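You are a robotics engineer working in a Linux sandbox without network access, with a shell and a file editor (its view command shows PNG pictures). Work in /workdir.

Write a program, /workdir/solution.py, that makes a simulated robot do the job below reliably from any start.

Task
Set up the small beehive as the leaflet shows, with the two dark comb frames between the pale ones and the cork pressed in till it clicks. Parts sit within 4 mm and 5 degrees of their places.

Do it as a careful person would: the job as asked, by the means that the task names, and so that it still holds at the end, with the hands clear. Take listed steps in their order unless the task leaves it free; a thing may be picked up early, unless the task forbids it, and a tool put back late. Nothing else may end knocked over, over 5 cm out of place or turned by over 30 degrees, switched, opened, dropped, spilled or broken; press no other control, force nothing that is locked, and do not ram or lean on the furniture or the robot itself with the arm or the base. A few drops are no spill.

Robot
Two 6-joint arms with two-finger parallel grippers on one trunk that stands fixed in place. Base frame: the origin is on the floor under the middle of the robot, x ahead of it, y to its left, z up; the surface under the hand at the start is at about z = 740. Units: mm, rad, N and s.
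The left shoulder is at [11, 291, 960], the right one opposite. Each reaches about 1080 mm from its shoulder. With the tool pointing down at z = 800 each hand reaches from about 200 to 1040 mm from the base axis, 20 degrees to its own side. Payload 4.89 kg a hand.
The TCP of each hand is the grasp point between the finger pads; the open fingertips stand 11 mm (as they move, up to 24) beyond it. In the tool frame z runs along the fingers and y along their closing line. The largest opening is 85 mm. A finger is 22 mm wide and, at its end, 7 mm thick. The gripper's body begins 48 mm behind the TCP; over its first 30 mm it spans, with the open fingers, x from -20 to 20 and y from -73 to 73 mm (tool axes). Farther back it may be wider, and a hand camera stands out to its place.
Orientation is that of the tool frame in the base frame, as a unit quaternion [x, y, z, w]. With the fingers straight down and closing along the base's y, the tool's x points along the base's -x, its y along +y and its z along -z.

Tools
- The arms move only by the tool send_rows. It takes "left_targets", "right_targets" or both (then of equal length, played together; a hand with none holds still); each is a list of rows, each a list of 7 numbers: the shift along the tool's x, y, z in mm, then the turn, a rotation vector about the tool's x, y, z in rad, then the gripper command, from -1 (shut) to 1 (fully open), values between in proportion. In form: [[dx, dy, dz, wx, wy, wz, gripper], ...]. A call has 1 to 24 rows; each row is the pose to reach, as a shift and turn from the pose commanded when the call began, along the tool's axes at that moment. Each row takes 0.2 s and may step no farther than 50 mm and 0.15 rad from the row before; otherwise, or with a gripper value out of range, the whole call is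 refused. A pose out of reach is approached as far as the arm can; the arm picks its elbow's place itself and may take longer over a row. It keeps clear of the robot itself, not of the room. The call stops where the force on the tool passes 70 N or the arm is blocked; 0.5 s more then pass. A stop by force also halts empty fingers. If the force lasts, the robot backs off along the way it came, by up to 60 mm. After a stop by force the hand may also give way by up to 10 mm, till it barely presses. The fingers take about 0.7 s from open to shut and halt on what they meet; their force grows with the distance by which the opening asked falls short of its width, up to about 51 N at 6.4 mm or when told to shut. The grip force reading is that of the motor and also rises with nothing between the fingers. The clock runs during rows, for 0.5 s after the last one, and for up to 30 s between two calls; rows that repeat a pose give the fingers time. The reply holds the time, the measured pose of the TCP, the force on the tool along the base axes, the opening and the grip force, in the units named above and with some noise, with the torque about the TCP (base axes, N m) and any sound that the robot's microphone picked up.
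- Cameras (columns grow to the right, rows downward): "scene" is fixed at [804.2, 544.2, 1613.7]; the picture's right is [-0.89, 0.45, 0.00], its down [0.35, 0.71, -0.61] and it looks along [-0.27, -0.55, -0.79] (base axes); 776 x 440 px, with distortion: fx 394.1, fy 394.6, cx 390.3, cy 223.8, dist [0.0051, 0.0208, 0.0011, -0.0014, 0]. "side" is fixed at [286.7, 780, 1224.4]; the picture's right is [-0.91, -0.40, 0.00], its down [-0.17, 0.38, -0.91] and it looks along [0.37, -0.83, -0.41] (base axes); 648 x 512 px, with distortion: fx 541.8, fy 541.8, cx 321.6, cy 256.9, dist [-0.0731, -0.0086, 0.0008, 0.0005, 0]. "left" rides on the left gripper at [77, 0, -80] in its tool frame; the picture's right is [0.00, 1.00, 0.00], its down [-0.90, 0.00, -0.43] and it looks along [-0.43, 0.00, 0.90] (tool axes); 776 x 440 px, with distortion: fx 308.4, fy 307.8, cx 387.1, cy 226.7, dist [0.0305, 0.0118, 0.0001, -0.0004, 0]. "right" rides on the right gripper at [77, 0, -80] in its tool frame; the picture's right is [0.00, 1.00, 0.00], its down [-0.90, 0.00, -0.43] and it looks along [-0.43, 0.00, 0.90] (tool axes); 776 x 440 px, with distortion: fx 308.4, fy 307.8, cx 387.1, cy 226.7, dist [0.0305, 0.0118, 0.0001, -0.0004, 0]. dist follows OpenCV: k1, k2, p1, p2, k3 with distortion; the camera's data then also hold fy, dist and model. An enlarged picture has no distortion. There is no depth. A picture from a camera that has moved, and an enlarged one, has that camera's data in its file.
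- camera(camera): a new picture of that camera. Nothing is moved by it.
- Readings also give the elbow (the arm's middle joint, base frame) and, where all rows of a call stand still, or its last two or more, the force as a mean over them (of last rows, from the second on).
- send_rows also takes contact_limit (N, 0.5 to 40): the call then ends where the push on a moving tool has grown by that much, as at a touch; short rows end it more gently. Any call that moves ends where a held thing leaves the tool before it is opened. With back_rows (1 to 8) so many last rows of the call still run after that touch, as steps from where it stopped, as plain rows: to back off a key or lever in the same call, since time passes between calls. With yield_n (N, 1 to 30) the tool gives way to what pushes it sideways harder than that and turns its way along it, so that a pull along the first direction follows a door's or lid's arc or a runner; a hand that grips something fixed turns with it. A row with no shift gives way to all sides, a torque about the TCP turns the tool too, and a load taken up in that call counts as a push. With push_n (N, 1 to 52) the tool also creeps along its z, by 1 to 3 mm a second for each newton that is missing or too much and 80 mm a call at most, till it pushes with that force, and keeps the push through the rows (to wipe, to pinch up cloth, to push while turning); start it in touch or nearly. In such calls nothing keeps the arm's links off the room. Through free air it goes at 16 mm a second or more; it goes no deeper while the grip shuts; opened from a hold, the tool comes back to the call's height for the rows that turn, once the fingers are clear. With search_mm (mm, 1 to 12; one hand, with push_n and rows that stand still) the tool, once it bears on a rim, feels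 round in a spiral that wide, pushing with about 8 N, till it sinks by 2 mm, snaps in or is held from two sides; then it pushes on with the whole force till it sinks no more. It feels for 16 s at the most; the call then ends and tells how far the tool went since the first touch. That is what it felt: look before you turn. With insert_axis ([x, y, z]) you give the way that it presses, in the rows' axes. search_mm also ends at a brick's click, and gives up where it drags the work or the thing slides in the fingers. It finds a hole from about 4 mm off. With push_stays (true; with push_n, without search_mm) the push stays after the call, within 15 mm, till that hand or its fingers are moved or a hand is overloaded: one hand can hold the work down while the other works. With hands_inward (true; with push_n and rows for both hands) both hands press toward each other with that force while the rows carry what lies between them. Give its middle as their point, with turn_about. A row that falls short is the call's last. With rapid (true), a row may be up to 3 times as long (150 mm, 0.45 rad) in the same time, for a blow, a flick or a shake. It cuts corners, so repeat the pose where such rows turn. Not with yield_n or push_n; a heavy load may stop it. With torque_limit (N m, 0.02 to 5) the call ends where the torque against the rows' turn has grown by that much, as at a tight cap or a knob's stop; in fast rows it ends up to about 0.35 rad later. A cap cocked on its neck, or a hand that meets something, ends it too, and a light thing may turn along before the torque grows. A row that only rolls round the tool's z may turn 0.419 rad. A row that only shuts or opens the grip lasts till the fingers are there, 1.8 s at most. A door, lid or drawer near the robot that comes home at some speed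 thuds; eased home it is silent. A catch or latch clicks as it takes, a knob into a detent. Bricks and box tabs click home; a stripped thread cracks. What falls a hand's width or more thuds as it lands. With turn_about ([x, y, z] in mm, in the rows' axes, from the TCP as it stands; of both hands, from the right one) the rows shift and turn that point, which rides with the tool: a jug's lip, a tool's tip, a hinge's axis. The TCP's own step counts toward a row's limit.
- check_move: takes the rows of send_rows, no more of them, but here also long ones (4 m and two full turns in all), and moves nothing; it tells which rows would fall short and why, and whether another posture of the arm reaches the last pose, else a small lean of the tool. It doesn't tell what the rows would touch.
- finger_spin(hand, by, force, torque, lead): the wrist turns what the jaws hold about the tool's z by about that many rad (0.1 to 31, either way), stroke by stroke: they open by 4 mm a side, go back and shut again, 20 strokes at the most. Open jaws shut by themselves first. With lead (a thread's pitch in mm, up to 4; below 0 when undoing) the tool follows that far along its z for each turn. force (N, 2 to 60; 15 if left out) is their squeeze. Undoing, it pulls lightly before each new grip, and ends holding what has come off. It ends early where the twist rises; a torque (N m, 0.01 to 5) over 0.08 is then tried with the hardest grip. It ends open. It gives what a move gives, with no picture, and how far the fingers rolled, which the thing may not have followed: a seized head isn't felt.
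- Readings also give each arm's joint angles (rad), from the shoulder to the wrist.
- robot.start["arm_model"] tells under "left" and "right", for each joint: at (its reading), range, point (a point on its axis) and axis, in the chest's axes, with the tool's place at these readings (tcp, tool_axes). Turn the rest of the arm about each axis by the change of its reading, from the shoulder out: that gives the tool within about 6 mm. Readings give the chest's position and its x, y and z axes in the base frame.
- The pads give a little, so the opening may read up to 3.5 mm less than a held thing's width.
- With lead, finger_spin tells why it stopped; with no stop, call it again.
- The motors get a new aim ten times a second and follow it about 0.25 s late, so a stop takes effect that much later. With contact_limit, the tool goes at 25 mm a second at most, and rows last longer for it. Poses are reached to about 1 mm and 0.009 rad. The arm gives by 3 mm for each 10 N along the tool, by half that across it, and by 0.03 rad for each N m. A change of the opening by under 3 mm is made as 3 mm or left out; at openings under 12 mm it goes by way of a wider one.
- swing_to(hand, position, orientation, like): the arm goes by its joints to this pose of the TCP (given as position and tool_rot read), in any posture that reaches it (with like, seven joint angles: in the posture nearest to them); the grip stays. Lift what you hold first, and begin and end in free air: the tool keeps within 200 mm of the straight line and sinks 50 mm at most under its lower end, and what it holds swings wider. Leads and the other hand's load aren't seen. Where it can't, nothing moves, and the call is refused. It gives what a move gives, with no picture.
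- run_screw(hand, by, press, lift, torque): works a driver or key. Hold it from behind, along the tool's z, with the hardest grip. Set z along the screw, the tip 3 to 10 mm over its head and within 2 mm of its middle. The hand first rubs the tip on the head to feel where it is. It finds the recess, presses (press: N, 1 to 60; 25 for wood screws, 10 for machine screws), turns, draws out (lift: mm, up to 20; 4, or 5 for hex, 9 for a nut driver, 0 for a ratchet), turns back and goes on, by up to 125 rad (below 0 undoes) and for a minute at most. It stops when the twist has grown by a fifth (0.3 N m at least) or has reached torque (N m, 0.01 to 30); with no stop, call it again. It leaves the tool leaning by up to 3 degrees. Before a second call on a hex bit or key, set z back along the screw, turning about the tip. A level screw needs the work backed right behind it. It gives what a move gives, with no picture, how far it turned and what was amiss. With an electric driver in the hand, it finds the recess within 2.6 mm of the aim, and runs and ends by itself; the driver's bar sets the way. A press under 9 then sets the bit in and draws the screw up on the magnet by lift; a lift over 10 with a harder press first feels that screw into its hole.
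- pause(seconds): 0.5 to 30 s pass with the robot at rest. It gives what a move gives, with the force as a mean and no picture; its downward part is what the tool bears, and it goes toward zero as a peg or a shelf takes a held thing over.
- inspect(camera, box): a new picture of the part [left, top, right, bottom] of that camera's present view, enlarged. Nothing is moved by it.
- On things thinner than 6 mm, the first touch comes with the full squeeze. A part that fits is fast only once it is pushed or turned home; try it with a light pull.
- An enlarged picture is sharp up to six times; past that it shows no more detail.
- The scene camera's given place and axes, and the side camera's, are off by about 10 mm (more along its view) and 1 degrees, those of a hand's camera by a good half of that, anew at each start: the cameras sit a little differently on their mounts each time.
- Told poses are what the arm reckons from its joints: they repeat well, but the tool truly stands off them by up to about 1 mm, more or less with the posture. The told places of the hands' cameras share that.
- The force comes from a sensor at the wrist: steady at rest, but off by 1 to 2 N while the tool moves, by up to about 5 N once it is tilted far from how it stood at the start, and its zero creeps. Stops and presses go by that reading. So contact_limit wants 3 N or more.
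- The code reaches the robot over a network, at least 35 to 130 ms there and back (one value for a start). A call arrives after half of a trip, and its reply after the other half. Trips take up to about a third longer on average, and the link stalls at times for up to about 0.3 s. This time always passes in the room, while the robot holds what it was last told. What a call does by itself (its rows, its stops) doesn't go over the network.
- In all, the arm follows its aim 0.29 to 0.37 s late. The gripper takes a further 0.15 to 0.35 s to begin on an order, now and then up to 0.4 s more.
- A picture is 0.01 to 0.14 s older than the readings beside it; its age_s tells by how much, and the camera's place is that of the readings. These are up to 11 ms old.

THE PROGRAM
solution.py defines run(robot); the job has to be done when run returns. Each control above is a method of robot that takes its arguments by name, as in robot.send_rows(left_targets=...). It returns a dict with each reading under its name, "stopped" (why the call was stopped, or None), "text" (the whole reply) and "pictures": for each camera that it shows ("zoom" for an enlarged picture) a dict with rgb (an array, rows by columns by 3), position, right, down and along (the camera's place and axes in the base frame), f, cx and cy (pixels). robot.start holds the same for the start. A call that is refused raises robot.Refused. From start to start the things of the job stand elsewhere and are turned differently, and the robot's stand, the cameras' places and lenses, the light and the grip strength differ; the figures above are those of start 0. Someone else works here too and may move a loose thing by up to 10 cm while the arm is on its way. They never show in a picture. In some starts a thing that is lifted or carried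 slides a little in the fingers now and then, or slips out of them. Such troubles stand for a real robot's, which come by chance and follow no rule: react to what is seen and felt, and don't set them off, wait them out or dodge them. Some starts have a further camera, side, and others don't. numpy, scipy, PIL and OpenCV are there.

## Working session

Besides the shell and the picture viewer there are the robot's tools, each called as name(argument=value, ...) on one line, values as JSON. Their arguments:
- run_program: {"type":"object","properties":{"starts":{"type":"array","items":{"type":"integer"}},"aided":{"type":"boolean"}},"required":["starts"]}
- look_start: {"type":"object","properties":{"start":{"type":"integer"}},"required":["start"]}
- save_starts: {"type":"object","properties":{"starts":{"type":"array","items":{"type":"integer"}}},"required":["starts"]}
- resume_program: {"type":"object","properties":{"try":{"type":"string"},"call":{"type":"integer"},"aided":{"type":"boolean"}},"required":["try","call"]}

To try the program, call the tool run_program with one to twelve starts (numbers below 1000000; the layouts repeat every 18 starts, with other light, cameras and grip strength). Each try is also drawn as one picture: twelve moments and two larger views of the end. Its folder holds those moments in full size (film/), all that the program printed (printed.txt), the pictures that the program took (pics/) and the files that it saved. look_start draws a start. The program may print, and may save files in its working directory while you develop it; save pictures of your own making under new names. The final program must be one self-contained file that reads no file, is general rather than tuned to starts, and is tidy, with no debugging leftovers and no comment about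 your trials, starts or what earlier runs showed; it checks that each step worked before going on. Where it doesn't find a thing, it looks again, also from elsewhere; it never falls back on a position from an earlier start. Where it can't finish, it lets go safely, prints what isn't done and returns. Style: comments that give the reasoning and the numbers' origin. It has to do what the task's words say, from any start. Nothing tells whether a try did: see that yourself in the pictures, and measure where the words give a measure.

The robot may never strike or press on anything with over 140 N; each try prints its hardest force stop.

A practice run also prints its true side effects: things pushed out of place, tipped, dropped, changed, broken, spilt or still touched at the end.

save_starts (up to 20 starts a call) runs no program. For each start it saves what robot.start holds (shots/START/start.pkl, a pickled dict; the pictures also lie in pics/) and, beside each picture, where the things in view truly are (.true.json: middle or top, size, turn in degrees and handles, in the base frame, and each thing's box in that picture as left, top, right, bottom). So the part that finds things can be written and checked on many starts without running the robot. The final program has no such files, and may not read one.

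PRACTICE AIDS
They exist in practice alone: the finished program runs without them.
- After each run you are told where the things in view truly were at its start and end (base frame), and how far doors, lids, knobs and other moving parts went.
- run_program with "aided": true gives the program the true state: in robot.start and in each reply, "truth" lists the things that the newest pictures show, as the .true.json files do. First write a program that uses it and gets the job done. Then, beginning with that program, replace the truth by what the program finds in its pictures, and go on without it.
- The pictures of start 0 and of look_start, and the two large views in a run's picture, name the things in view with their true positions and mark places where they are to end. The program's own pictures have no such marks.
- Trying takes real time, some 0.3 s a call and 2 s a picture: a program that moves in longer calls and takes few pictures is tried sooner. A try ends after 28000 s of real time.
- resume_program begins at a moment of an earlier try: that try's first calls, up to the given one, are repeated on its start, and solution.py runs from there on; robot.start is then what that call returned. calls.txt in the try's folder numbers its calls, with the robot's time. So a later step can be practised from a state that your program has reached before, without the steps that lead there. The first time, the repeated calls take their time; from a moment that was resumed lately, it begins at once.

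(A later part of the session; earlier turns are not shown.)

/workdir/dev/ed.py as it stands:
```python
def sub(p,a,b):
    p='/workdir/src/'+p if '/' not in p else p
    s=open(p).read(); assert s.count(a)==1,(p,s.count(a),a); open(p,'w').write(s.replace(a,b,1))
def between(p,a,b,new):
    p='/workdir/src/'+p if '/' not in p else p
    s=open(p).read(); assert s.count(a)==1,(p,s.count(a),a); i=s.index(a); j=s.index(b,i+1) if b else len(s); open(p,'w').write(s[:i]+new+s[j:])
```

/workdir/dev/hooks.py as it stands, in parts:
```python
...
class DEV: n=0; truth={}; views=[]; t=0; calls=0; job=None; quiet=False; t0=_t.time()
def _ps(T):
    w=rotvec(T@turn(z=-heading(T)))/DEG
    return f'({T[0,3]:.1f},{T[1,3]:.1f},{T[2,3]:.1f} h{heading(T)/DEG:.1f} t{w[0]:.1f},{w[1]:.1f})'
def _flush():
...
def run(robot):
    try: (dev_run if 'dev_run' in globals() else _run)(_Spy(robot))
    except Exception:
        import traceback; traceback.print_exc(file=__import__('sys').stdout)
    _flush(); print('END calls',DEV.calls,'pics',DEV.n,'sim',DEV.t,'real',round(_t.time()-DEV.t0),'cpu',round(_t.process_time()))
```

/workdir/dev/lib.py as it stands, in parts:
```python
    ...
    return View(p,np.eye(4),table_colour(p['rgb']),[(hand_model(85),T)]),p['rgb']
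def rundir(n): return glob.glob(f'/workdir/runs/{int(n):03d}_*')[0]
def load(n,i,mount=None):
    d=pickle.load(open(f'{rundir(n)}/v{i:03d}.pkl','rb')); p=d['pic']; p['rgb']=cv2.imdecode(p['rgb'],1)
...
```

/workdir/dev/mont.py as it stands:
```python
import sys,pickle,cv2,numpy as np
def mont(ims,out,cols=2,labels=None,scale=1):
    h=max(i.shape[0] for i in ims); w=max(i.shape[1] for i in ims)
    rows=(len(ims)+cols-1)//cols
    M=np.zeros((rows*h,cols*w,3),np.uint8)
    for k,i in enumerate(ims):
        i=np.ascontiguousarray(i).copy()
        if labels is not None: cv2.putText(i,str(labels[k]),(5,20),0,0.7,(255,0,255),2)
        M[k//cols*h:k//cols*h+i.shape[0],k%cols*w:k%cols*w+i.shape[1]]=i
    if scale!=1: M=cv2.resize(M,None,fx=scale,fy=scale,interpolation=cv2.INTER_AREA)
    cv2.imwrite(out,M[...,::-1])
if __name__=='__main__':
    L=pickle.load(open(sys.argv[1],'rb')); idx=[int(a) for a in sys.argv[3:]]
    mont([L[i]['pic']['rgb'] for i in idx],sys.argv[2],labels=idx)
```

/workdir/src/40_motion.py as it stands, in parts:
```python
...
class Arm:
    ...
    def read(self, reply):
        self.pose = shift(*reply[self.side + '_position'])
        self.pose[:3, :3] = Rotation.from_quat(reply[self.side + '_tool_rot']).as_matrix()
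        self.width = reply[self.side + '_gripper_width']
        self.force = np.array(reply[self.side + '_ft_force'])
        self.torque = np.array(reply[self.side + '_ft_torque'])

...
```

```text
     search cork v0 q1.00 n42 c1.00 (629.4,499.0,740.0 h-20.1 t-0.0,-0.0) mid [629.35 498.96 752.49]
     v1 CORK q1.00 n42 c0.44 moved 0.0mm 10.9deg (629.4,499.0,740.0 h-31.0 t-0.0,-0.0)
  locate cork True [629.35 498.97 752.49]
missing ['first dark frame', 'second dark frame', 'first pale frame', 'second pale frame']
END calls 22 pics 10 sim 45.5 real 92 cpu 10

start 6: the program ran to its end; ended at 46 s after 22 calls; force stops 0; side effects: none; picture: runs/008_start6/film.png
truly, at the start (base frame, mm): hive box middle [561.0, -39.0, 802.0], turned 180.0 degrees; foundation frame middle [660.0, -215.0, 798.0], turned -90.0 degrees; comb frame middle [660.0, -265.0, 798.0], turned -90.0 degrees; comb frame middle [660.0, -365.0, 798.0], turned -90.0 degrees; foundation frame middle [660.0, -315.0, 798.0], turned -90.0 degrees; syrup feeder middle [587.0, 144.0, 790.0], turned -28.0 degrees; entrance gate middle [456.0, 117.0, 744.0], turned -165.0 degrees; crown board middle [490.0, -281.0, 752.0], turned -89.0 degrees; hive roof middle [527.0, 354.0, 786.0], turned -8.0 degrees; cork middle [661.0, 509.0, 753.0], turned 80.0 degrees
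truly, at the end (base frame, mm): hive box middle [561.0, -39.0, 802.0], turned 180.0 degrees; foundation frame middle [660.0, -215.0, 798.0], turned -90.0 degrees; comb frame middle [660.0, -265.0, 798.0], turned -90.0 degrees; comb frame middle [660.0, -365.0, 798.0], turned -90.0 degrees; foundation frame middle [660.0, -315.0, 798.0], turned -90.0 degrees; syrup feeder middle [587.0, 144.0, 790.0], turned -28.0 degrees; entrance gate middle [456.0, 117.0, 744.0], turned -165.0 degrees; crown board middle [490.0, -281.0, 752.0], turned -89.0 degrees; hive roof middle [527.0, 354.0, 786.0], turned -8.0 degrees; cork middle [661.0, 509.0, 753.0], turned 80.0 degrees
,143.4,739.2 h151.7 t-0.1,-0.2) mid [587.62 143.42 789.16]
     v9 FEEDER q0.74 n935 c0.61 moved 1.1mm 0.1deg (587.7,144.4,739.6 h151.7 t-0.1,-0.2)
  locate feeder True [587.48 144.44 789.58]
     search leaflet v0 q0.96 n52 c0.80 (809.8,308.6,740.0 h-83.5 t0.0,0.0) mid [824.94 310.35 759.91]
     v9 LEAFLET q0.84 n92 c0.36 moved 0.6mm 0.2deg (810.0,308.6,740.6 h-83.4 t-0.1,-0.0)
  locate leaflet True [825.09 310.34 760.46]
     search first dark frame v6 q0.91 n137 c0.91 (659.9,-265.4,752.6 h90.3 t-0.1,-0.0) mid [ 659.91 -265.36  798.63]
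     v2 DARK_FRAME q0.64 n488 c0.41 moved 0.2mm 0.2deg (659.9,-265.2,752.5 h90.1 t-0.1,-0.0)
  locate first dark frame True [ 659.92 -265.18  798.52]
     search second dark frame v5 q0.95 n142 c0.95 (658.0,-365.1,753.2 h90.2 t0.0,-0.0) mid [ 657.94 -365.13  799.17]
     v2 DARK_FRAME q0.57 n431 c0.36 moved 1.9mm 0.1deg (659.8,-364.7,752.6 h90.2 t0.1,-0.1)
  locate second dark frame False False
     search first pale frame v9 q0.97 n107 c0.71 (659.0,-215.1,752.6 h90.2 t-0.2,-0.0) mid [ 658.96 -214.93  798.57]
     v2 PALE_FRAME q0.89 n839 c0.71 moved 2.0mm 0.1deg (660.9,-215.1,752.7 h90.3 t-0.2,-0.0)
  locate first pale frame True [ 660.91 -214.98  798.75]
     search second pale frame v9 q0.80 n120 c0.80 (651.0,-315.3,753.0 h90.2 t-0.2,-0.0) mid [ 650.93 -315.11  799.  ]
     v2 PALE_FRAME q0.75 n564 c0.47 moved 0.7mm 0.1deg (650.2,-315.2,752.8 h90.1 t-0.2,-0.1)
  locate second pale frame True [ 650.18 -315.05  798.81]
     search crown board v1 q0.99 n129 c0.63 (490.3,-280.5,739.8 h91.4 t-0.0,-0.1) mid [ 490.24 -280.45  751.84]
     v9 BOARD q0.79 n1034 c0.56 moved 0.8mm 0.0deg (490.9,-280.8,740.2 h91.4 t-0.0,-0.1)
  locate crown board True [ 490.89 -280.78  752.22]
     search gate v0 q0.99 n145 c0.99 (467.7,73.7,743.4 h-165.4 t-72.1,-18.7) mid [456.28 117.58 744.54]
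     v9 GATE q0.83 n764 c0.65 moved 1.0mm 0.2deg (467.9,72.8,742.9 h-165.2 t-72.0,-19.0)
  locate gate True [456.32 116.66 744.02]
     search stand v0 q0.86 n69 c0.86 (700.5,310.6,740.0 h0.4 t-0.1,-0.0) mid [700.52 310.65 757.49]
     v9 STAND q0.68 n176 c0.37 moved 0.6mm 0.1deg (700.6,310.4,739.4 h0.3 t-0.1,-0.1)
  locate stand True [700.58 310.45 756.95]
     search cork v0 q1.00 n42 c1.00 (661.4,509.4,740.0 h-2.2 t-0.0,-0.0) mid [661.4  509.4  752.48]
     v9 CORK q1.00 n42 c0.19 moved 0.1mm 31.9deg (661.5,509.4,740.0 h-34.1 t-0.0,-0.0)
  locate cork True [661.51 509.42 752.47]
missing ['second dark frame']
END calls 22 pics 10 sim 46.0 real 99 cpu 11

start 7: the program ran to its end; ended at 45 s after 22 calls; force stops 0; side effects: none; picture: runs/008_start7/film.png
truly, at the start (base frame, mm): hive box middle [714.0, -70.0, 802.0], turned 10.0 degrees; foundation frame middle [610.0, -215.0, 798.0], turned -90.0 degrees; comb frame middle [610.0, -265.0, 798.0], turned -90.0 degrees; comb frame middle [610.0, -365.0, 798.0], turned -90.0 degrees; foundation frame middle [610.0, -315.0, 798.0], turned -90.0 degrees; syrup feeder middle [419.0, -41.0, 790.0], turned 27.0 degrees; entrance gate middle [473.0, 476.0, 744.0], turned 139.0 degrees; crown board middle [430.0, -335.0, 752.0], turned -92.0 degrees; hive roof middle [519.0, 279.0, 786.0], turned -96.0 degrees; cork middle [700.0, 476.0, 753.0], turned 180.0 degrees; leaflet middle [863.0, 343.0, 873.0], turned -82.0 degrees
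truly, at the end (base frame, mm): hive box middle [714.0, -70.0, 802.0], turned 10.0 degrees; foundation frame middle [610.0, -215.0, 798.0], turned -90.0 degrees; comb frame middle [610.0, -265.0, 798.0], turned -90.0 degrees; comb frame middle [610.0, -365.0, 798.0], turned -90.0 degrees; foundation frame middle [610.0, -315.0, 798.0], turned -90.0 degrees; syrup feeder middle [419.0, -41.0, 790.0], turned 27.0 degrees; entrance gate middle [473.0, 476.0, 744.0], turned 139.0 degrees; crown board middle [430.0, -335.0, 752.0], turned -92.0 degrees; hive roof middle [519.0, 279.0, 786.0], turned -96.0 degrees; cork middle [700.0, 476.0, 753.0], turned 180.0 degrees; leaflet middle [863.0, 343.0, 873.0], turned -82.0 degrees
88 (416.2,-45.9,739.2 h26.7 t-0.1,0.1) mid [416.34 -45.77 789.24]
     v9 FEEDER q0.65 n656 c0.47 moved 2.6mm 0.3deg (417.3,-43.5,739.9 h26.9 t-0.2,0.3)
  locate feeder True [417.5  -43.33 789.85]
     search leaflet v0 q0.97 n63 c0.97 (770.6,317.1,739.7 h-81.7 t0.1,-0.0) mid [785.67 319.31 759.54]
     v9 LEAFLET q0.90 n246 c0.54 moved 11.6mm 0.3deg (768.2,328.5,740.5 h-81.9 t-0.1,-0.0)
  locate leaflet True [783.31 330.65 760.41]
     search first dark frame v6 q0.83 n124 c0.83 (610.0,-265.8,752.2 h90.6 t-0.1,-0.0) mid [ 610.01 -265.72  798.18]
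     v2 DARK_FRAME q0.51 n370 c0.31 moved 0.5mm 0.5deg (610.2,-266.0,752.6 h90.0 t-0.1,-0.0)
     search first dark frame v5 q0.85 n128 c0.85 (607.9,-365.2,752.4 h90.0 t0.0,-0.0) mid [ 607.9  -365.23  798.4 ]
     v2 DARK_FRAME q0.54 n281 c0.23 moved 3.0mm 0.1deg (610.9,-365.1,752.3 h90.0 t0.1,0.0)
  locate first dark frame False False
     search second dark frame v6 q0.83 n124 c0.83 (610.0,-265.8,752.2 h90.6 t-0.1,-0.0) mid [ 610.01 -265.72  798.18]
     v2 DARK_FRAME q0.51 n370 c0.31 moved 0.5mm 0.5deg (610.2,-266.0,752.6 h90.0 t-0.1,-0.0)
     search second dark frame v5 q0.85 n128 c0.85 (607.9,-365.2,752.4 h90.0 t0.0,-0.0) mid [ 607.9  -365.23  798.4 ]
     v2 DARK_FRAME q0.54 n281 c0.23 moved 3.0mm 0.1deg (610.9,-365.1,752.3 h90.0 t0.1,0.0)
  locate second dark frame False False
  locate first pale frame False False
  locate second pale frame False False
     search crown board v1 q0.99 n202 c0.99 (429.1,-343.7,740.2 h87.6 t0.2,0.1) mid [ 429.08 -343.79  752.16]
     v9 BOARD q0.67 n551 c0.30 moved 6.9mm 0.1deg (430.1,-337.0,741.4 h87.5 t0.2,0.0)
  locate crown board True [ 430.05 -337.03  753.42]
     search gate v0 q0.91 n129 c0.91 (443.6,439.8,744.2 h139.4 t-56.6,48.5) mid [473.07 474.21 745.31]
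     v9 GATE q0.91 n128 c0.23 moved 0.6mm 0.1deg (443.8,439.8,744.8 h139.5 t-56.7,48.5)
  locate gate True [473.21 474.28 745.88]
     search stand v0 q0.99 n79 c0.99 (650.7,308.7,740.3 h-0.1 t-0.1,-0.0) mid [650.73 308.73 757.85]
     v9 STAND q0.76 n269 c0.48 moved 1.7mm 0.1deg (649.0,308.6,740.2 h0.0 t-0.1,-0.1)
  locate stand True [649.03 308.64 757.73]
     search cork v0 q1.00 n42 c1.00 (700.1,475.1,740.0 h19.0 t-0.0,-0.0) mid [700.06 475.12 752.49]
     v9 CORK q1.00 n42 c0.19 moved 0.0mm 11.2deg (700.0,475.1,740.0 h7.7 t-0.0,-0.0)
  locate cork True [700.01 475.13 752.47]
missing ['first dark frame', 'second dark frame', 'first pale frame', 'second pale frame']
END calls 22 pics 10 sim 44.7 real 89 cpu 11

start 9: the program ran to its end; ended at 46 s after 22 calls; force stops 0; side effects: none; picture: runs/008_start9/film.png
truly, at the start (base frame, mm): hive box middle [475.0, -125.0, 802.0], turned -154.0 degrees; foundation frame middle [560.0, -315.0, 798.0], turned -90.0 degrees; comb frame middle [560.0, -365.0, 798.0], turned -90.0 degrees; comb frame middle [560.0, -465.0, 798.0], turned -90.0 degrees; foundation frame middle [560.0, -415.0, 798.0], turned -90.0 degrees; syrup feeder middle [600.0, 100.0, 790.0], turned -90.0 degrees; entrance gate middle [472.0, 371.0, 744.0], turned 56.0 degrees; crown board middle [369.0, -433.0, 752.0], turned -87.0 degrees; hive roof middle [404.0, 182.0, 786.0], turned -86.0 degrees; cork middle [580.0, 304.0, 753.0], turned 37.0 degrees; leaflet middle [802.0, 221.0, 873.0], turned -84.0 degrees
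truly, at the end (base frame, mm): hive box middle [475.0, -125.0, 802.0], turned -154.0 degrees; foundation frame middle [560.0, -315.0, 798.0], turned -90.0 degrees; comb frame middle [560.0, -365.0, 798.0], turned -90.0 degrees; comb frame middle [560.0, -465.0, 798.0], turned -90.0 degrees; foundation frame middle [560.0, -415.0, 798.0], turned -90.0 degrees; syrup feeder middle [600.0, 100.0, 790.0], turned -90.0 degrees; entrance gate middle [472.0, 371.0, 744.0], turned 56.0 degrees; crown board middle [369.0, -433.0, 752.0], turned -87.0 degrees; hive roof middle [404.0, 182.0, 786.0], turned -86.0 degrees; cork middle [580.0, 304.0, 753.0], turned 37.0 degrees
  v8 BOX q0.99 n189 c0.99 moved 7.0mm 0.2deg (484.8,-142.1,743.4 h26.2 t0.1,-0.1)
     v9 BOX q0.96 n193 c0.96 moved 12.0mm 0.4deg (476.8,-142.9,743.9 h26.2 t-0.3,-0.3)
     v6 BOX q1.00 n200 c1.00 moved 7.3mm 0.1deg (485.8,-136.0,743.9 h-153.8 t-0.0,0.1)
   mount [ 5.39 -2.35  2.39] [ 0.17 -0.01 -0.03] box (480.4,-138.4,740.0 h-153.8 t-0.1,-0.0)
     search roof v0 q0.97 n231 c0.72 (404.3,181.7,740.3 h93.5 t-0.2,-0.1) mid [404.26 181.87 786.27]
     v9 ROOF q0.82 n1461 c0.57 moved 0.7mm 0.2deg (404.2,181.2,739.9 h93.4 t-0.0,-0.0)
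  locate roof True [404.22 181.18 785.89]
     search feeder v0 q0.94 n154 c0.94 (599.8,96.5,739.9 h89.7 t-0.1,0.0) mid [599.81  96.61 789.89]
     v9 FEEDER q0.75 n884 c0.58 moved 2.9mm 0.2deg (599.8,99.4,740.6 h89.5 t0.1,0.0)
  locate feeder True [599.83  99.35 790.55]
     search leaflet v0 q0.91 n59 c0.91 (707.4,207.4,740.3 h-83.5 t-0.1,-0.0) mid [722.52 209.18 760.19]
     v9 LEAFLET q0.91 n177 c0.55 moved 2.2mm 0.3deg (707.1,208.3,742.3 h-83.5 t-0.3,-0.0)
  locate leaflet True [722.22 210.09 762.17]
     search first dark frame v5 q0.89 n134 c0.89 (559.8,-466.8,753.5 h89.8 t-0.0,0.0) mid [ 559.82 -466.8   799.5 ]
     v2 DARK_FRAME q0.58 n346 c0.29 moved 1.7mm 0.2deg (558.7,-466.4,752.2 h90.0 t-0.0,0.0)
  locate first dark frame False False
     search second dark frame v5 q0.89 n134 c0.89 (559.8,-466.8,753.5 h89.8 t-0.0,0.0) mid [ 559.82 -466.8   799.5 ]
     v2 DARK_FRAME q0.58 n346 c0.29 moved 1.7mm 0.2deg (558.7,-466.4,752.2 h90.0 t-0.0,0.0)
  locate second dark frame False False
  locate first pale frame False False
  locate second pale frame False False
     search crown board v1 q0.97 n123 c0.60 (369.2,-434.3,739.8 h93.4 t-0.0,-0.0) mid [ 369.23 -434.28  751.81]
     v9 BOARD q0.83 n683 c0.37 moved 0.7mm 0.1deg (368.9,-434.2,740.4 h93.3 t-0.0,0.0)
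  locate crown board True [ 368.86 -434.2   752.44]
  locate gate False False
     search stand v0 q1.00 n80 c1.00 (600.4,209.3,740.3 h-0.1 t-0.0,0.0) mid [600.44 209.33 757.82]
     v9 STAND q0.98 n164 c0.26 moved 0.4mm 0.1deg (600.4,209.5,740.7 h-0.2 t-0.1,-0.0)
  locate stand True [600.35 209.53 758.18]
     search cork v0 q1.00 n53 c1.00 (580.0,303.8,740.0 h-28.4 t-0.1,-0.0) mid [579.98 303.78 752.46]
     v9 CORK q1.00 n64 c0.30 moved 1.2mm 13.1deg (579.8,304.5,740.9 h-41.5 t-0.1,0.0)
  locate cork True [579.85 304.52 753.39]
missing ['first dark frame', 'second dark frame', 'first pale frame', 'second pale frame', 'gate']
END calls 22 pics 10 sim 45.7 real 100 cpu 13

start 10: the program ran to its end; ended at 45 s after 21 calls; force stops 0; side effects: none; picture: runs/008_start10/film.png
truly, at the start (base frame, mm): hive box middle [546.0, 60.0, 802.0], turned 110.0 degrees; foundation frame middle [610.0, -215.0, 798.0], turned -90.0 degrees; comb frame middle [610.0, -265.0, 798.0], turned -90.0 degrees; comb frame middle [610.0, -365.0, 798.0], turned -90.0 degrees; foundation frame middle [610.0, -315.0, 798.0], turned -90.0 degrees; syrup feeder middle [803.0, -71.0, 790.0], turned 180.0 degrees; entrance gate middle [646.0, 402.0, 744.0], turned 102.0 degrees; crown board middle [427.0, -314.0, 752.0], turned -93.0 degrees; hive roof middle [452.0, 337.0, 786.0], turned -5.0 degrees; cork middle [635.0, 471.0, 753.0], turned 2.0 degrees; leaflet middle [838.0, 317.0, 873.0], turned -88.0 degrees
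truly, at the end (base frame, mm): hive box middle [546.0, 60.0, 802.0], turned 110.0 degrees; foundation frame middle [610.0, -215.0, 798.0], turned -90.0 degrees; comb frame middle [610.0, -265.0, 798.0], turned -90.0 degrees; comb frame middle [610.0, -365.0, 798.0], turned -90.0 degrees; foundation frame middle [610.0, -315.0, 798.0], turned -90.0 degrees; syrup feeder middle [803.0, -71.0, 790.0], turned 180.0 degrees; entrance gate middle [646.0, 402.0, 744.0], turned 102.0 degrees; crown board middle [427.0, -314.0, 752.0], turned -93.0 degrees; hive roof middle [452.0, 337.0, 786.0], turned -5.0 degrees; cork middle [635.0, 471.0, 753.0], turned 2.0 degrees; leaflet middle [838.0, 317.0, 873.0], turned -88.0 degrees
0.72 (805.3,-72.5,739.2 h0.5 t0.1,-0.1) mid [805.19 -72.54 789.19]
     v9 FEEDER q0.79 n569 c0.36 moved 2.3mm 0.3deg (805.1,-70.3,739.9 h0.4 t0.1,-0.4)
  locate feeder True [804.76 -70.33 789.87]
     search leaflet v0 q0.92 n60 c0.92 (742.4,314.5,740.2 h-88.1 t-0.0,0.0) mid [757.61 315.01 760.05]
     v9 LEAFLET q0.94 n229 c0.44 moved 2.1mm 0.2deg (742.2,314.8,742.3 h-88.1 t-0.2,0.0)
  locate leaflet True [757.46 315.35 762.17]
     search first dark frame v6 q0.89 n133 c0.89 (609.3,-265.2,752.1 h90.4 t-0.1,-0.0) mid [ 609.33 -265.12  798.15]
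     v2 DARK_FRAME q0.66 n680 c0.57 moved 1.3mm 0.3deg (610.3,-264.8,751.5 h90.1 t-0.1,-0.0)
  locate first dark frame True [ 610.26 -264.68  797.45]
     search second dark frame v5 q0.91 n137 c0.91 (609.0,-365.2,752.5 h90.0 t0.0,-0.0) mid [ 609.02 -365.24  798.46]
     v2 DARK_FRAME q0.72 n201 c0.19 moved 1.2mm 0.0deg (610.1,-365.0,752.0 h90.0 t0.0,-0.0)
  locate second dark frame True [ 610.11 -365.02  797.99]
     search first pale frame v9 q0.96 n144 c0.96 (610.5,-215.1,751.3 h90.0 t-0.1,-0.1) mid [ 610.38 -214.95  797.27]
     v1 PALE_FRAME q0.93 n1100 c0.83 moved 0.5mm 0.1deg (610.5,-214.9,751.7 h90.1 t-0.1,-0.1)
  locate first pale frame True [ 610.38 -214.74  797.72]
     search second pale frame v7 q0.90 n83 c0.55 (604.8,-316.0,751.0 h89.4 t-0.1,-0.1) mid [ 604.74 -315.95  797.  ]
     v2 PALE_FRAME q0.85 n419 c0.35 moved 1.4mm 0.6deg (604.9,-315.2,752.0 h90.0 t-0.1,-0.2)
  locate second pale frame True [ 604.76 -315.05  798.01]
     search crown board v1 q0.87 n169 c0.83 (427.1,-314.3,739.7 h86.7 t-0.0,-0.0) mid [ 427.12 -314.27  751.66]
     v9 BOARD q0.91 n791 c0.48 moved 0.6mm 0.0deg (427.7,-314.2,739.6 h86.7 t-0.0,-0.1)
  locate crown board True [ 427.67 -314.15  751.63]
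     search gate v0 q0.97 n133 c0.97 (600.7,393.9,743.6 h101.5 t-14.9,73.0) mid [645.14 402.92 744.73]
     v9 GATE q0.61 n238 c0.21 moved 0.1mm 0.1deg (600.7,393.7,743.5 h101.6 t-15.1,73.0)
  locate gate True [645.15 402.9  744.69]
     search stand v0 q1.00 n80 c1.00 (650.0,310.3,740.2 h-0.5 t-0.0,0.0) mid [649.99 310.33 757.68]
     v9 STAND q0.86 n320 c0.50 moved 0.4mm 0.5deg (650.1,310.7,740.4 h0.0 t-0.0,-0.0)
  locate stand True [650.05 310.7  757.91]
     search cork v0 q1.00 n42 c1.00 (634.3,471.9,740.0 h-0.5 t-0.0,0.0) mid [634.26 471.92 752.5 ]
     v7 CORK q0.87 n54 c0.20 moved 0.3mm 32.6deg (634.4,471.9,739.7 h32.2 t0.0,-0.0)
  locate cork True [634.39 471.88 752.24]
missing []
END calls 21 pics 10 sim 44.8 real 98 cpu 10

start 11: the program ran to its end; ended at 43 s after 22 calls; force stops 0; side effects: none; picture: runs/008_start11/film.png
truly, at the start (base frame, mm): hive box middle [476.0, -115.0, 802.0], turned -22.0 degrees; foundation frame middle [610.0, -315.0, 798.0], turned -90.0 degrees; comb frame middle [610.0, -365.0, 798.0], turned -90.0 degrees; comb frame middle [610.0, -465.0, 798.0], turned -90.0 degrees; foundation frame middle [610.0, -415.0, 798.0], turned -90.0 degrees; syrup feeder middle [652.0, 106.0, 790.0], turned -85.0 degrees; entrance gate middle [688.0, 17.0, 744.0], turned -13.0 degrees; crown board middle [425.0, -399.0, 752.0], turned -90.0 degrees; hive roof middle [462.0, 180.0, 786.0], turned -95.0 degrees; cork middle [617.0, 332.0, 753.0], turned -145.0 degrees; leaflet middle [835.0, 175.0, 873.0], turned -88.0 degrees
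truly, at the end (base frame, mm): hive box middle [476.0, -115.0, 802.0], turned -22.0 degrees; foundation frame middle [610.0, -315.0, 798.0], turned -90.0 degrees; comb frame middle [610.0, -365.0, 798.0], turned -90.0 degrees; comb frame middle [610.0, -465.0, 798.0], turned -90.0 degrees; foundation frame middle [610.0, -415.0, 798.0], turned -90.0 degrees; syrup feeder middle [652.0, 106.0, 790.0], turned -85.0 degrees; entrance gate middle [688.0, 17.0, 744.0], turned -13.0 degrees; crown board middle [425.0, -399.0, 752.0], turned -90.0 degrees; hive roof middle [462.0, 180.0, 786.0], turned -95.0 degrees; cork middle [617.0, 332.0, 753.0], turned -145.0 degrees
d 15.3mm 0.3deg (485.4,-98.5,728.0 h-21.9 t-0.2,-0.2)
   mount [  4.59   0.26 -13.41] [-0.07 -0.15  0.22] box (481.5,-102.8,740.0 h-22.2 t-0.0,-0.1)
     search roof v0 q0.98 n287 c0.89 (462.8,179.9,740.4 h85.1 t-0.2,0.0) mid [462.83 180.02 786.42]
     v9 ROOF q0.88 n1562 c0.61 moved 0.2mm 0.2deg (462.9,179.8,740.5 h85.0 t-0.1,-0.1)
  locate roof True [462.81 179.88 786.55]
     search feeder v0 q0.91 n149 c0.91 (652.2,103.5,739.6 h95.6 t-0.1,-0.0) mid [652.22 103.59 789.63]
     v9 FEEDER q0.74 n890 c0.57 moved 2.8mm 0.4deg (652.3,106.1,740.6 h95.2 t-0.1,-0.0)
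  locate feeder True [652.28 106.19 790.64]
     search leaflet v0 q0.86 n56 c0.86 (740.9,169.4,740.4 h-88.0 t-0.1,-0.0) mid [756.16 169.96 760.27]
     v9 LEAFLET q0.83 n170 c0.44 moved 2.7mm 0.0deg (740.5,170.5,742.8 h-88.0 t-0.1,-0.0)
  locate leaflet True [755.69 171.08 762.72]
     search first dark frame v5 q0.89 n134 c0.89 (609.0,-465.2,752.7 h89.9 t-0.0,0.0) mid [ 608.98 -465.2   798.69]
     v2 DARK_FRAME q0.73 n205 c0.17 moved 0.3mm 0.1deg (608.9,-465.2,752.4 h89.9 t-0.0,-0.0)
  locate first dark frame True [ 608.88 -465.15  798.42]
  locate second dark frame False False
     search first pale frame v1 q0.97 n146 c0.97 (610.2,-414.4,752.5 h90.1 t-0.1,-0.0) mid [ 610.21 -414.4   798.49]
     v1 PALE_FRAME q0.78 n330 c0.24 moved 1.3mm 0.2deg (609.0,-414.9,752.2 h89.9 t-0.0,-0.1)
  locate first pale frame True [ 609.   -414.89  798.24]
  locate second pale frame False False
     search crown board v1 q0.99 n154 c0.75 (425.7,-399.9,739.5 h89.5 t-0.1,-0.1) mid [ 425.73 -399.85  751.52]
     v9 BOARD q0.88 n1116 c0.61 moved 0.7mm 0.1deg (425.6,-399.2,739.8 h89.5 t-0.0,-0.1)
  locate crown board True [ 425.62 -399.18  751.8 ]
     search gate v1 q1.00 n98 c0.77 (699.2,62.3,743.8 h-13.1 t72.6,-16.9) mid [688.9   18.16 744.94]
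     v9 GATE q0.95 n827 c0.73 moved 0.8mm 0.4deg (699.6,61.7,743.9 h-13.5 t72.5,-17.5)
  locate gate True [689.06  17.63 745.04]
     search stand v0 q1.00 n80 c1.00 (650.9,210.5,740.3 h-0.1 t-0.1,-0.0) mid [650.89 210.57 757.8 ]
     v9 STAND q0.94 n366 c0.57 moved 0.3mm 0.3deg (651.1,210.4,740.4 h0.2 t-0.1,-0.1)
  locate stand True [651.07 210.37 757.85]
     search cork v0 q1.00 n52 c1.00 (616.5,332.2,739.9 h25.9 t-0.1,-0.0) mid [616.5  332.2  752.44]
     v9 CORK q0.78 n129 c0.38 moved 0.8mm 8.7deg (617.3,332.2,740.2 h34.6 t-0.0,-0.0)
  locate cork True [617.27 332.16 752.74]
missing ['second dark frame', 'second pale frame']
END calls 22 pics 10 sim 43.2 real 96 cpu 12

start 12: the program ran to its end; ended at 43 s after 21 calls; force stops 0; side effects: none; picture: runs/008_start12/film.png
truly, at the start (base frame, mm): hive box middle [494.0, -53.0, 802.0], turned -105.0 degrees; foundation frame middle [660.0, -265.0, 798.0], turned -90.0 degrees; comb frame middle [660.0, -315.0, 798.0], turned -90.0 degrees; comb frame middle [660.0, -415.0, 798.0], turned -90.0 degrees; foundation frame middle [660.0, -365.0, 798.0], turned -90.0 degrees; syrup feeder middle [705.0, 68.0, 790.0], turned -56.0 degrees; entrance gate middle [651.0, 203.0, 744.0], turned 3.0 degrees; crown board middle [482.0, -367.0, 752.0], turned -100.0 degrees; hive roof middle [492.0, 251.0, 786.0], turned 95.0 degrees; cork middle [711.0, 350.0, 753.0], turned 9.0 degrees; leaflet middle [918.0, 233.0, 873.0], turned -80.0 degrees
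truly, at the end (base frame, mm): hive box middle [494.0, -53.0, 802.0], turned -105.0 degrees; foundation frame middle [660.0, -265.0, 798.0], turned -90.0 degrees; comb frame middle [660.0, -315.0, 798.0], turned -90.0 degrees; comb frame middle [660.0, -415.0, 798.0], turned -90.0 degrees; foundation frame middle [660.0, -365.0, 798.0], turned -90.0 degrees; syrup feeder middle [705.0, 68.0, 790.0], turned -56.0 degrees; entrance gate middle [651.0, 203.0, 744.0], turned 3.0 degrees; crown board middle [482.0, -367.0, 752.0], turned -100.0 degrees; hive roof middle [492.0, 251.0, 786.0], turned 95.0 degrees; cork middle [711.0, 350.0, 753.0], turned 9.0 degrees
n156 c0.91 (706.1,62.1,739.5 h123.8 t-0.1,-0.0) mid [706.1   62.13 789.53]
     v9 FEEDER q0.60 n701 c0.44 moved 5.1mm 0.7deg (705.4,66.9,741.2 h123.1 t-0.1,-0.0)
  locate feeder True [705.38  66.96 791.23]
     search leaflet v0 q0.79 n38 c0.58 (823.5,226.3,740.0 h-80.1 t-0.0,0.0) mid [838.57 228.93 759.91]
     v7 LEAFLET q0.82 n84 c0.26 moved 2.2mm 0.2deg (824.4,224.5,740.8 h-79.9 t-0.1,-0.0)
  locate leaflet True [839.36 227.16 760.65]
     search first dark frame v5 q0.89 n134 c0.89 (658.9,-415.3,753.1 h89.9 t0.0,-0.0) mid [ 658.9  -415.35  799.09]
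     v2 DARK_FRAME q0.61 n236 c0.20 moved 1.0mm 0.1deg (658.7,-414.9,752.2 h89.8 t0.1,-0.1)
  locate first dark frame True [ 658.65 -414.95  798.21]
     search second dark frame v5 q0.78 n117 c0.78 (659.6,-315.6,753.3 h89.6 t0.0,-0.1) mid [ 659.52 -315.66  799.29]
     v2 DARK_FRAME q0.67 n305 c0.25 moved 0.9mm 0.2deg (659.1,-315.0,752.7 h89.4 t0.0,-0.1)
  locate second dark frame True [ 659.04 -315.07  798.7 ]
     search first pale frame v9 q0.96 n80 c0.53 (660.7,-265.4,752.1 h89.7 t-0.0,-0.1) mid [ 660.69 -265.44  798.07]
     v2 PALE_FRAME q0.88 n713 c0.59 moved 0.7mm 0.2deg (660.3,-265.0,752.5 h89.8 t-0.0,-0.1)
  locate first pale frame True [ 660.28 -265.    798.48]
     search second pale frame v5 q0.84 n126 c0.84 (652.4,-364.7,752.5 h89.9 t0.1,-0.1) mid [ 652.3  -364.79  798.47]
     v2 PALE_FRAME q0.65 n300 c0.25 moved 0.3mm 0.1deg (652.7,-364.8,752.5 h90.0 t0.1,-0.1)
  locate second pale frame True [ 652.58 -364.87  798.49]
     search crown board v1 q0.94 n152 c0.75 (481.2,-367.6,740.9 h79.4 t-0.1,-0.0) mid [ 481.23 -367.57  752.93]
     v9 BOARD q0.83 n1174 c0.64 moved 1.7mm 0.1deg (482.0,-366.1,740.5 h79.5 t-0.1,-0.0)
  locate crown board True [ 481.95 -366.1   752.47]
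     search gate v0 q1.00 n127 c1.00 (649.0,247.7,744.2 h2.8 t74.4,3.6) mid [651.23 202.45 745.36]
     v9 GATE q0.90 n906 c0.79 moved 1.5mm 0.0deg (650.0,248.4,745.0 h2.8 t74.4,3.6)
  locate gate True [652.17 203.14 746.18]
     search stand v0 q1.00 n80 c1.00 (701.1,258.7,740.7 h-0.2 t-0.1,0.0) mid [701.07 258.72 758.23]
     v9 STAND q0.81 n435 c0.68 moved 1.4mm 0.1deg (700.8,259.2,742.0 h-0.1 t-0.1,0.0)
  locate stand True [700.84 259.2  759.48]
     search cork v0 q0.90 n47 c0.90 (711.4,348.9,740.0 h15.5 t-0.1,-0.0) mid [711.38 348.95 752.5 ]
     v9 CORK q0.64 n109 c0.31 moved 2.8mm 4.8deg (711.1,350.4,742.4 h10.6 t-0.1,-0.0)
  locate cork True [711.04 350.38 754.88]
missing []
END calls 21 pics 10 sim 43.1 real 91 cpu 10
```

```bash
cd /workdir; for d in runs/0{08,09,1?}_*; do echo $d; grep -E 'mount|missing|Setback|Error|END' $d/printed.txt | cut -c1-150; done
```

```text
runs/008_start0
   mount [ 1.98 -2.54  3.02] [ 0.14 -0.32  0.09] box (575.0,-115.6,740.0 h-110.3 t0.0,0.0)
   mount [ 1.21 -0.42  4.56] [ 0.08 -0.47  0.24] box (575.5,-115.3,740.0 h-110.7 t0.0,0.0)
missing ['first dark frame', 'second dark frame', 'first pale frame', 'second pale frame']
END calls 21 pics 10 sim 42.3 real 95 cpu 15
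runs/008_start1
   mount [-5.07  2.28  9.27] [-0.08 -0.18 -0.16] box (541.4,-64.7,740.0 h110.4 t0.0,-0.1)
   mount [ 5.46 -1.26  9.87] [-0.75 -0.08 -0.68] box (541.4,-64.4,740.0 h110.7 t-0.0,-0.1)
missing ['second dark frame', 'first pale frame', 'second pale frame']
END calls 21 pics 10 sim 43.0 real 91 cpu 12
runs/008_start10
   mount [ 1.61 -4.9   0.44] [-0.05  0.24  0.24] box (534.6,56.0,740.0 h109.8 t0.0,-0.1)
   mount [0.14 4.41 4.93] [ 0.38  0.29 -0.17] box (534.3,56.0,740.0 h109.8 t0.0,-0.1)
missing []
END calls 21 pics 10 sim 44.8 real 98 cpu 10
runs/008_start11
   mount [ 2.87  1.24 -3.07] [-0.59  0.06  0.19] box (481.9,-103.0,740.0 h-21.9 t0.0,-0.0)
   mount [  4.59   0.26 -13.41] [-0.07 -0.15  0.22] box (481.5,-102.8,740.0 h-22.2 t-0.0,-0.1)
missing ['second dark frame', 'second pale frame']
END calls 22 pics 10 sim 43.2 real 96 cpu 12
runs/008_start12
   mount [-2.94 -6.64 -3.78] [-0.25 -0.5  -0.14] box (506.9,-55.9,740.0 h-104.7 t0.0,-0.0)
   mount [ -2.66 -11.56   9.34] [-0.07  0.19  0.16] box (507.3,-55.6,740.0 h-104.6 t0.0,-0.1)
missing []
END calls 21 pics 10 sim 43.1 real 91 cpu 10
runs/008_start2
   mount [ 3.78  3.13 -8.66] [0.3  0.26 0.03] box (660.9,7.3,740.0 h2.0 t0.0,-0.0)
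   mount [-2.   -4.7   6.35] [ 0.14 -0.19  0.29] box (661.6,7.3,740.0 h2.1 t0.0,-0.0)
missing []
END calls 22 pics 10 sim 43.8 real 98 cpu 11
runs/008_start3
   mount [4.66 3.65 4.82] [-0.15  0.19  0.01] box (494.1,-15.0,740.0 h-96.2 t0.0,-0.1)
   mount [ 8.21 -0.63  9.39] [-0.24  0.27 -0.14] box (493.7,-15.3,740.0 h-96.1 t0.0,-0.0)
missing ['second dark frame']
END calls 21 pics 10 sim 42.9 real 94 cpu 11
runs/008_start4
   mount [-1.71 -2.63 -0.16] [-0.41 -0.09  0.19] box (612.1,48.6,740.0 h27.9 t-0.0,0.1)
   mount [-2.82 -6.59 -5.36] [-0.33 -0.41  0.11] box (612.8,47.9,740.0 h28.3 t-0.1,-0.1)
missing ['second dark frame', 'second pale frame']
END calls 22 pics 10 sim 45.5 real 101 cpu 12
runs/008_start5
   mount [ -2.83  -4.15 -13.57] [-0.08 -0.11 -0.51] box (485.5,-79.0,740.0 h-129.4 t0.0,0.0)
   mount [  0.17  -0.49 -11.94] [-0.63 -0.11  0.64] box (486.2,-78.8,740.0 h-129.4 t-0.0,-0.1)
missing ['first dark frame', 'second dark frame', 'first pale frame', 'second pale frame']
END calls 22 pics 10 sim 45.5 real 92 cpu 10
runs/008_start6
   mount [ -3.46  -2.45 -10.71] [ 0.08 -0.12  0.19] box (560.9,-51.9,740.0 h179.7 t-0.0,-0.0)
   mount [ 0.48 -0.93  8.35] [-0.09  0.13 -0.16] box (560.7,-51.8,740.0 h-179.8 t0.0,-0.0)
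missing ['second dark frame']
END calls 22 pics 10 sim 46.0 real 99 cpu 11
runs/008_start7
   mount [-1.9  -0.02 13.74] [-0.42  0.3  -0.27] box (711.5,-59.0,740.0 h10.0 t-0.1,0.0)
   mount [6.28 1.7  1.47] [-0.57  0.1  -0.12] box (711.1,-57.0,740.0 h10.0 t-0.0,0.0)
missing ['first dark frame', 'second dark frame', 'first pale frame', 'second pale frame']
END calls 22 pics 10 sim 44.7 real 89 cpu 11
runs/008_start9
   mount [-5.18  7.01 -2.25] [-0.72  0.46 -0.06] box (480.3,-137.7,740.0 h-153.6 t-0.1,-0.0)
   mount [ 5.39 -2.35  2.39] [ 0.17 -0.01 -0.03] box (480.4,-138.4,740.0 h-153.8 t-0.1,-0.0)
missing ['first dark frame', 'second dark frame', 'first pale frame', 'second pale frame', 'gate']
END calls 22 pics 10 sim 45.7 real 100 cpu 13
runs/009_*
runs/01?_*grep: runs/009_*/printed.txt: No such file or directory
grep: runs/01?_*/printed.txt: No such file or directory
```

```bash
cd /workdir; python3 - <<'EOF'
exec(open('dev/ed.py').read())
sub('/workdir/dev/lib.py',"def rundir(n): return glob.glob(f'/workdir/runs/{int(n):03d}_*')[0]","def rundir(n):\n    a,*b=str(n).split(':'); return glob.glob(f'/workdir/runs/{int(a):03d}_start'+(b[0] if b else '*'))[0]")
sub('/workdir/dev/hooks.py',"def _ps(T):","""import builtins as _bi, sys as _sys
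_LOG=open('log.txt','w') if _os.path.basename(_os.getcwd())!='workdir' else _sys.stdout
def print(*a,**k):
    _bi.print(*a,**{**k,'file':_LOG}); _LOG.flush()
def _ps(T):""")
sub('/workdir/dev/hooks.py',"traceback.print_exc(file=__import__('sys').stdout)","traceback.print_exc(file=_LOG); _bi.print('CRASH',repr(_sys.exc_info()[1]))")
sub('/workdir/dev/hooks.py',"_flush(); print('END calls'","_flush(); _LOG.flush(); _bi.print('END calls'")
EOF
cat > dev/vm.py <<'EOF'
import sys,cv2,glob
sys.path.insert(0,'/workdir/dev')
from mont import mont
ims=[];lab=[]
for a in sys.argv[1:]:
    if ':' in a:
        r,s=a.split(':'); d=glob.glob(f'/workdir/runs/{int(r):03d}_start{s or "*"}')[0]; tag=s
    else: ims.append(cv2.imread(f'{d}/v{int(a):03d}.jpg')[...,::-1]); lab.append(f'{tag}:{a}')
mont(ims,'/workdir/pics/a.png',labels=lab)
EOF
python3 dev/vm.py 8:9 0 8:5 0 8:7 5 2; grep -E "v[1-4] BOX" runs/008_start7/printed.txt
```

```text
     v2 BOX q1.00 n201 c1.00 moved 11.6mm 0.4deg (710.2,-50.4,751.6 h9.7 t0.3,0.3)
     v3 BOX q1.00 n190 c1.00 moved 17.6mm 0.7deg (702.9,-60.9,751.7 h9.6 t-0.6,0.4)
     v4 BOX q0.87 n208 c0.87 moved 21.3mm 0.7deg (713.1,-67.6,751.3 h9.6 t-0.5,-0.4)
     v2 BOX q0.78 n187 c0.78 moved 11.6mm 0.3deg (710.2,-50.4,751.6 h-170.3 t0.2,0.3)
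     v3 BOX q1.00 n190 c1.00 moved 17.6mm 0.7deg (702.9,-60.9,751.7 h-170.4 t-0.6,0.4)
     v4 BOX q0.95 n190 c0.95 moved 21.2mm 0.7deg (713.1,-67.5,751.3 h-170.4 t-0.5,-0.5)
     v1 BOX q0.97 n177 c0.88 moved 17.4mm 0.3deg (709.9,-49.8,751.5 h9.7 t0.2,0.2)
```

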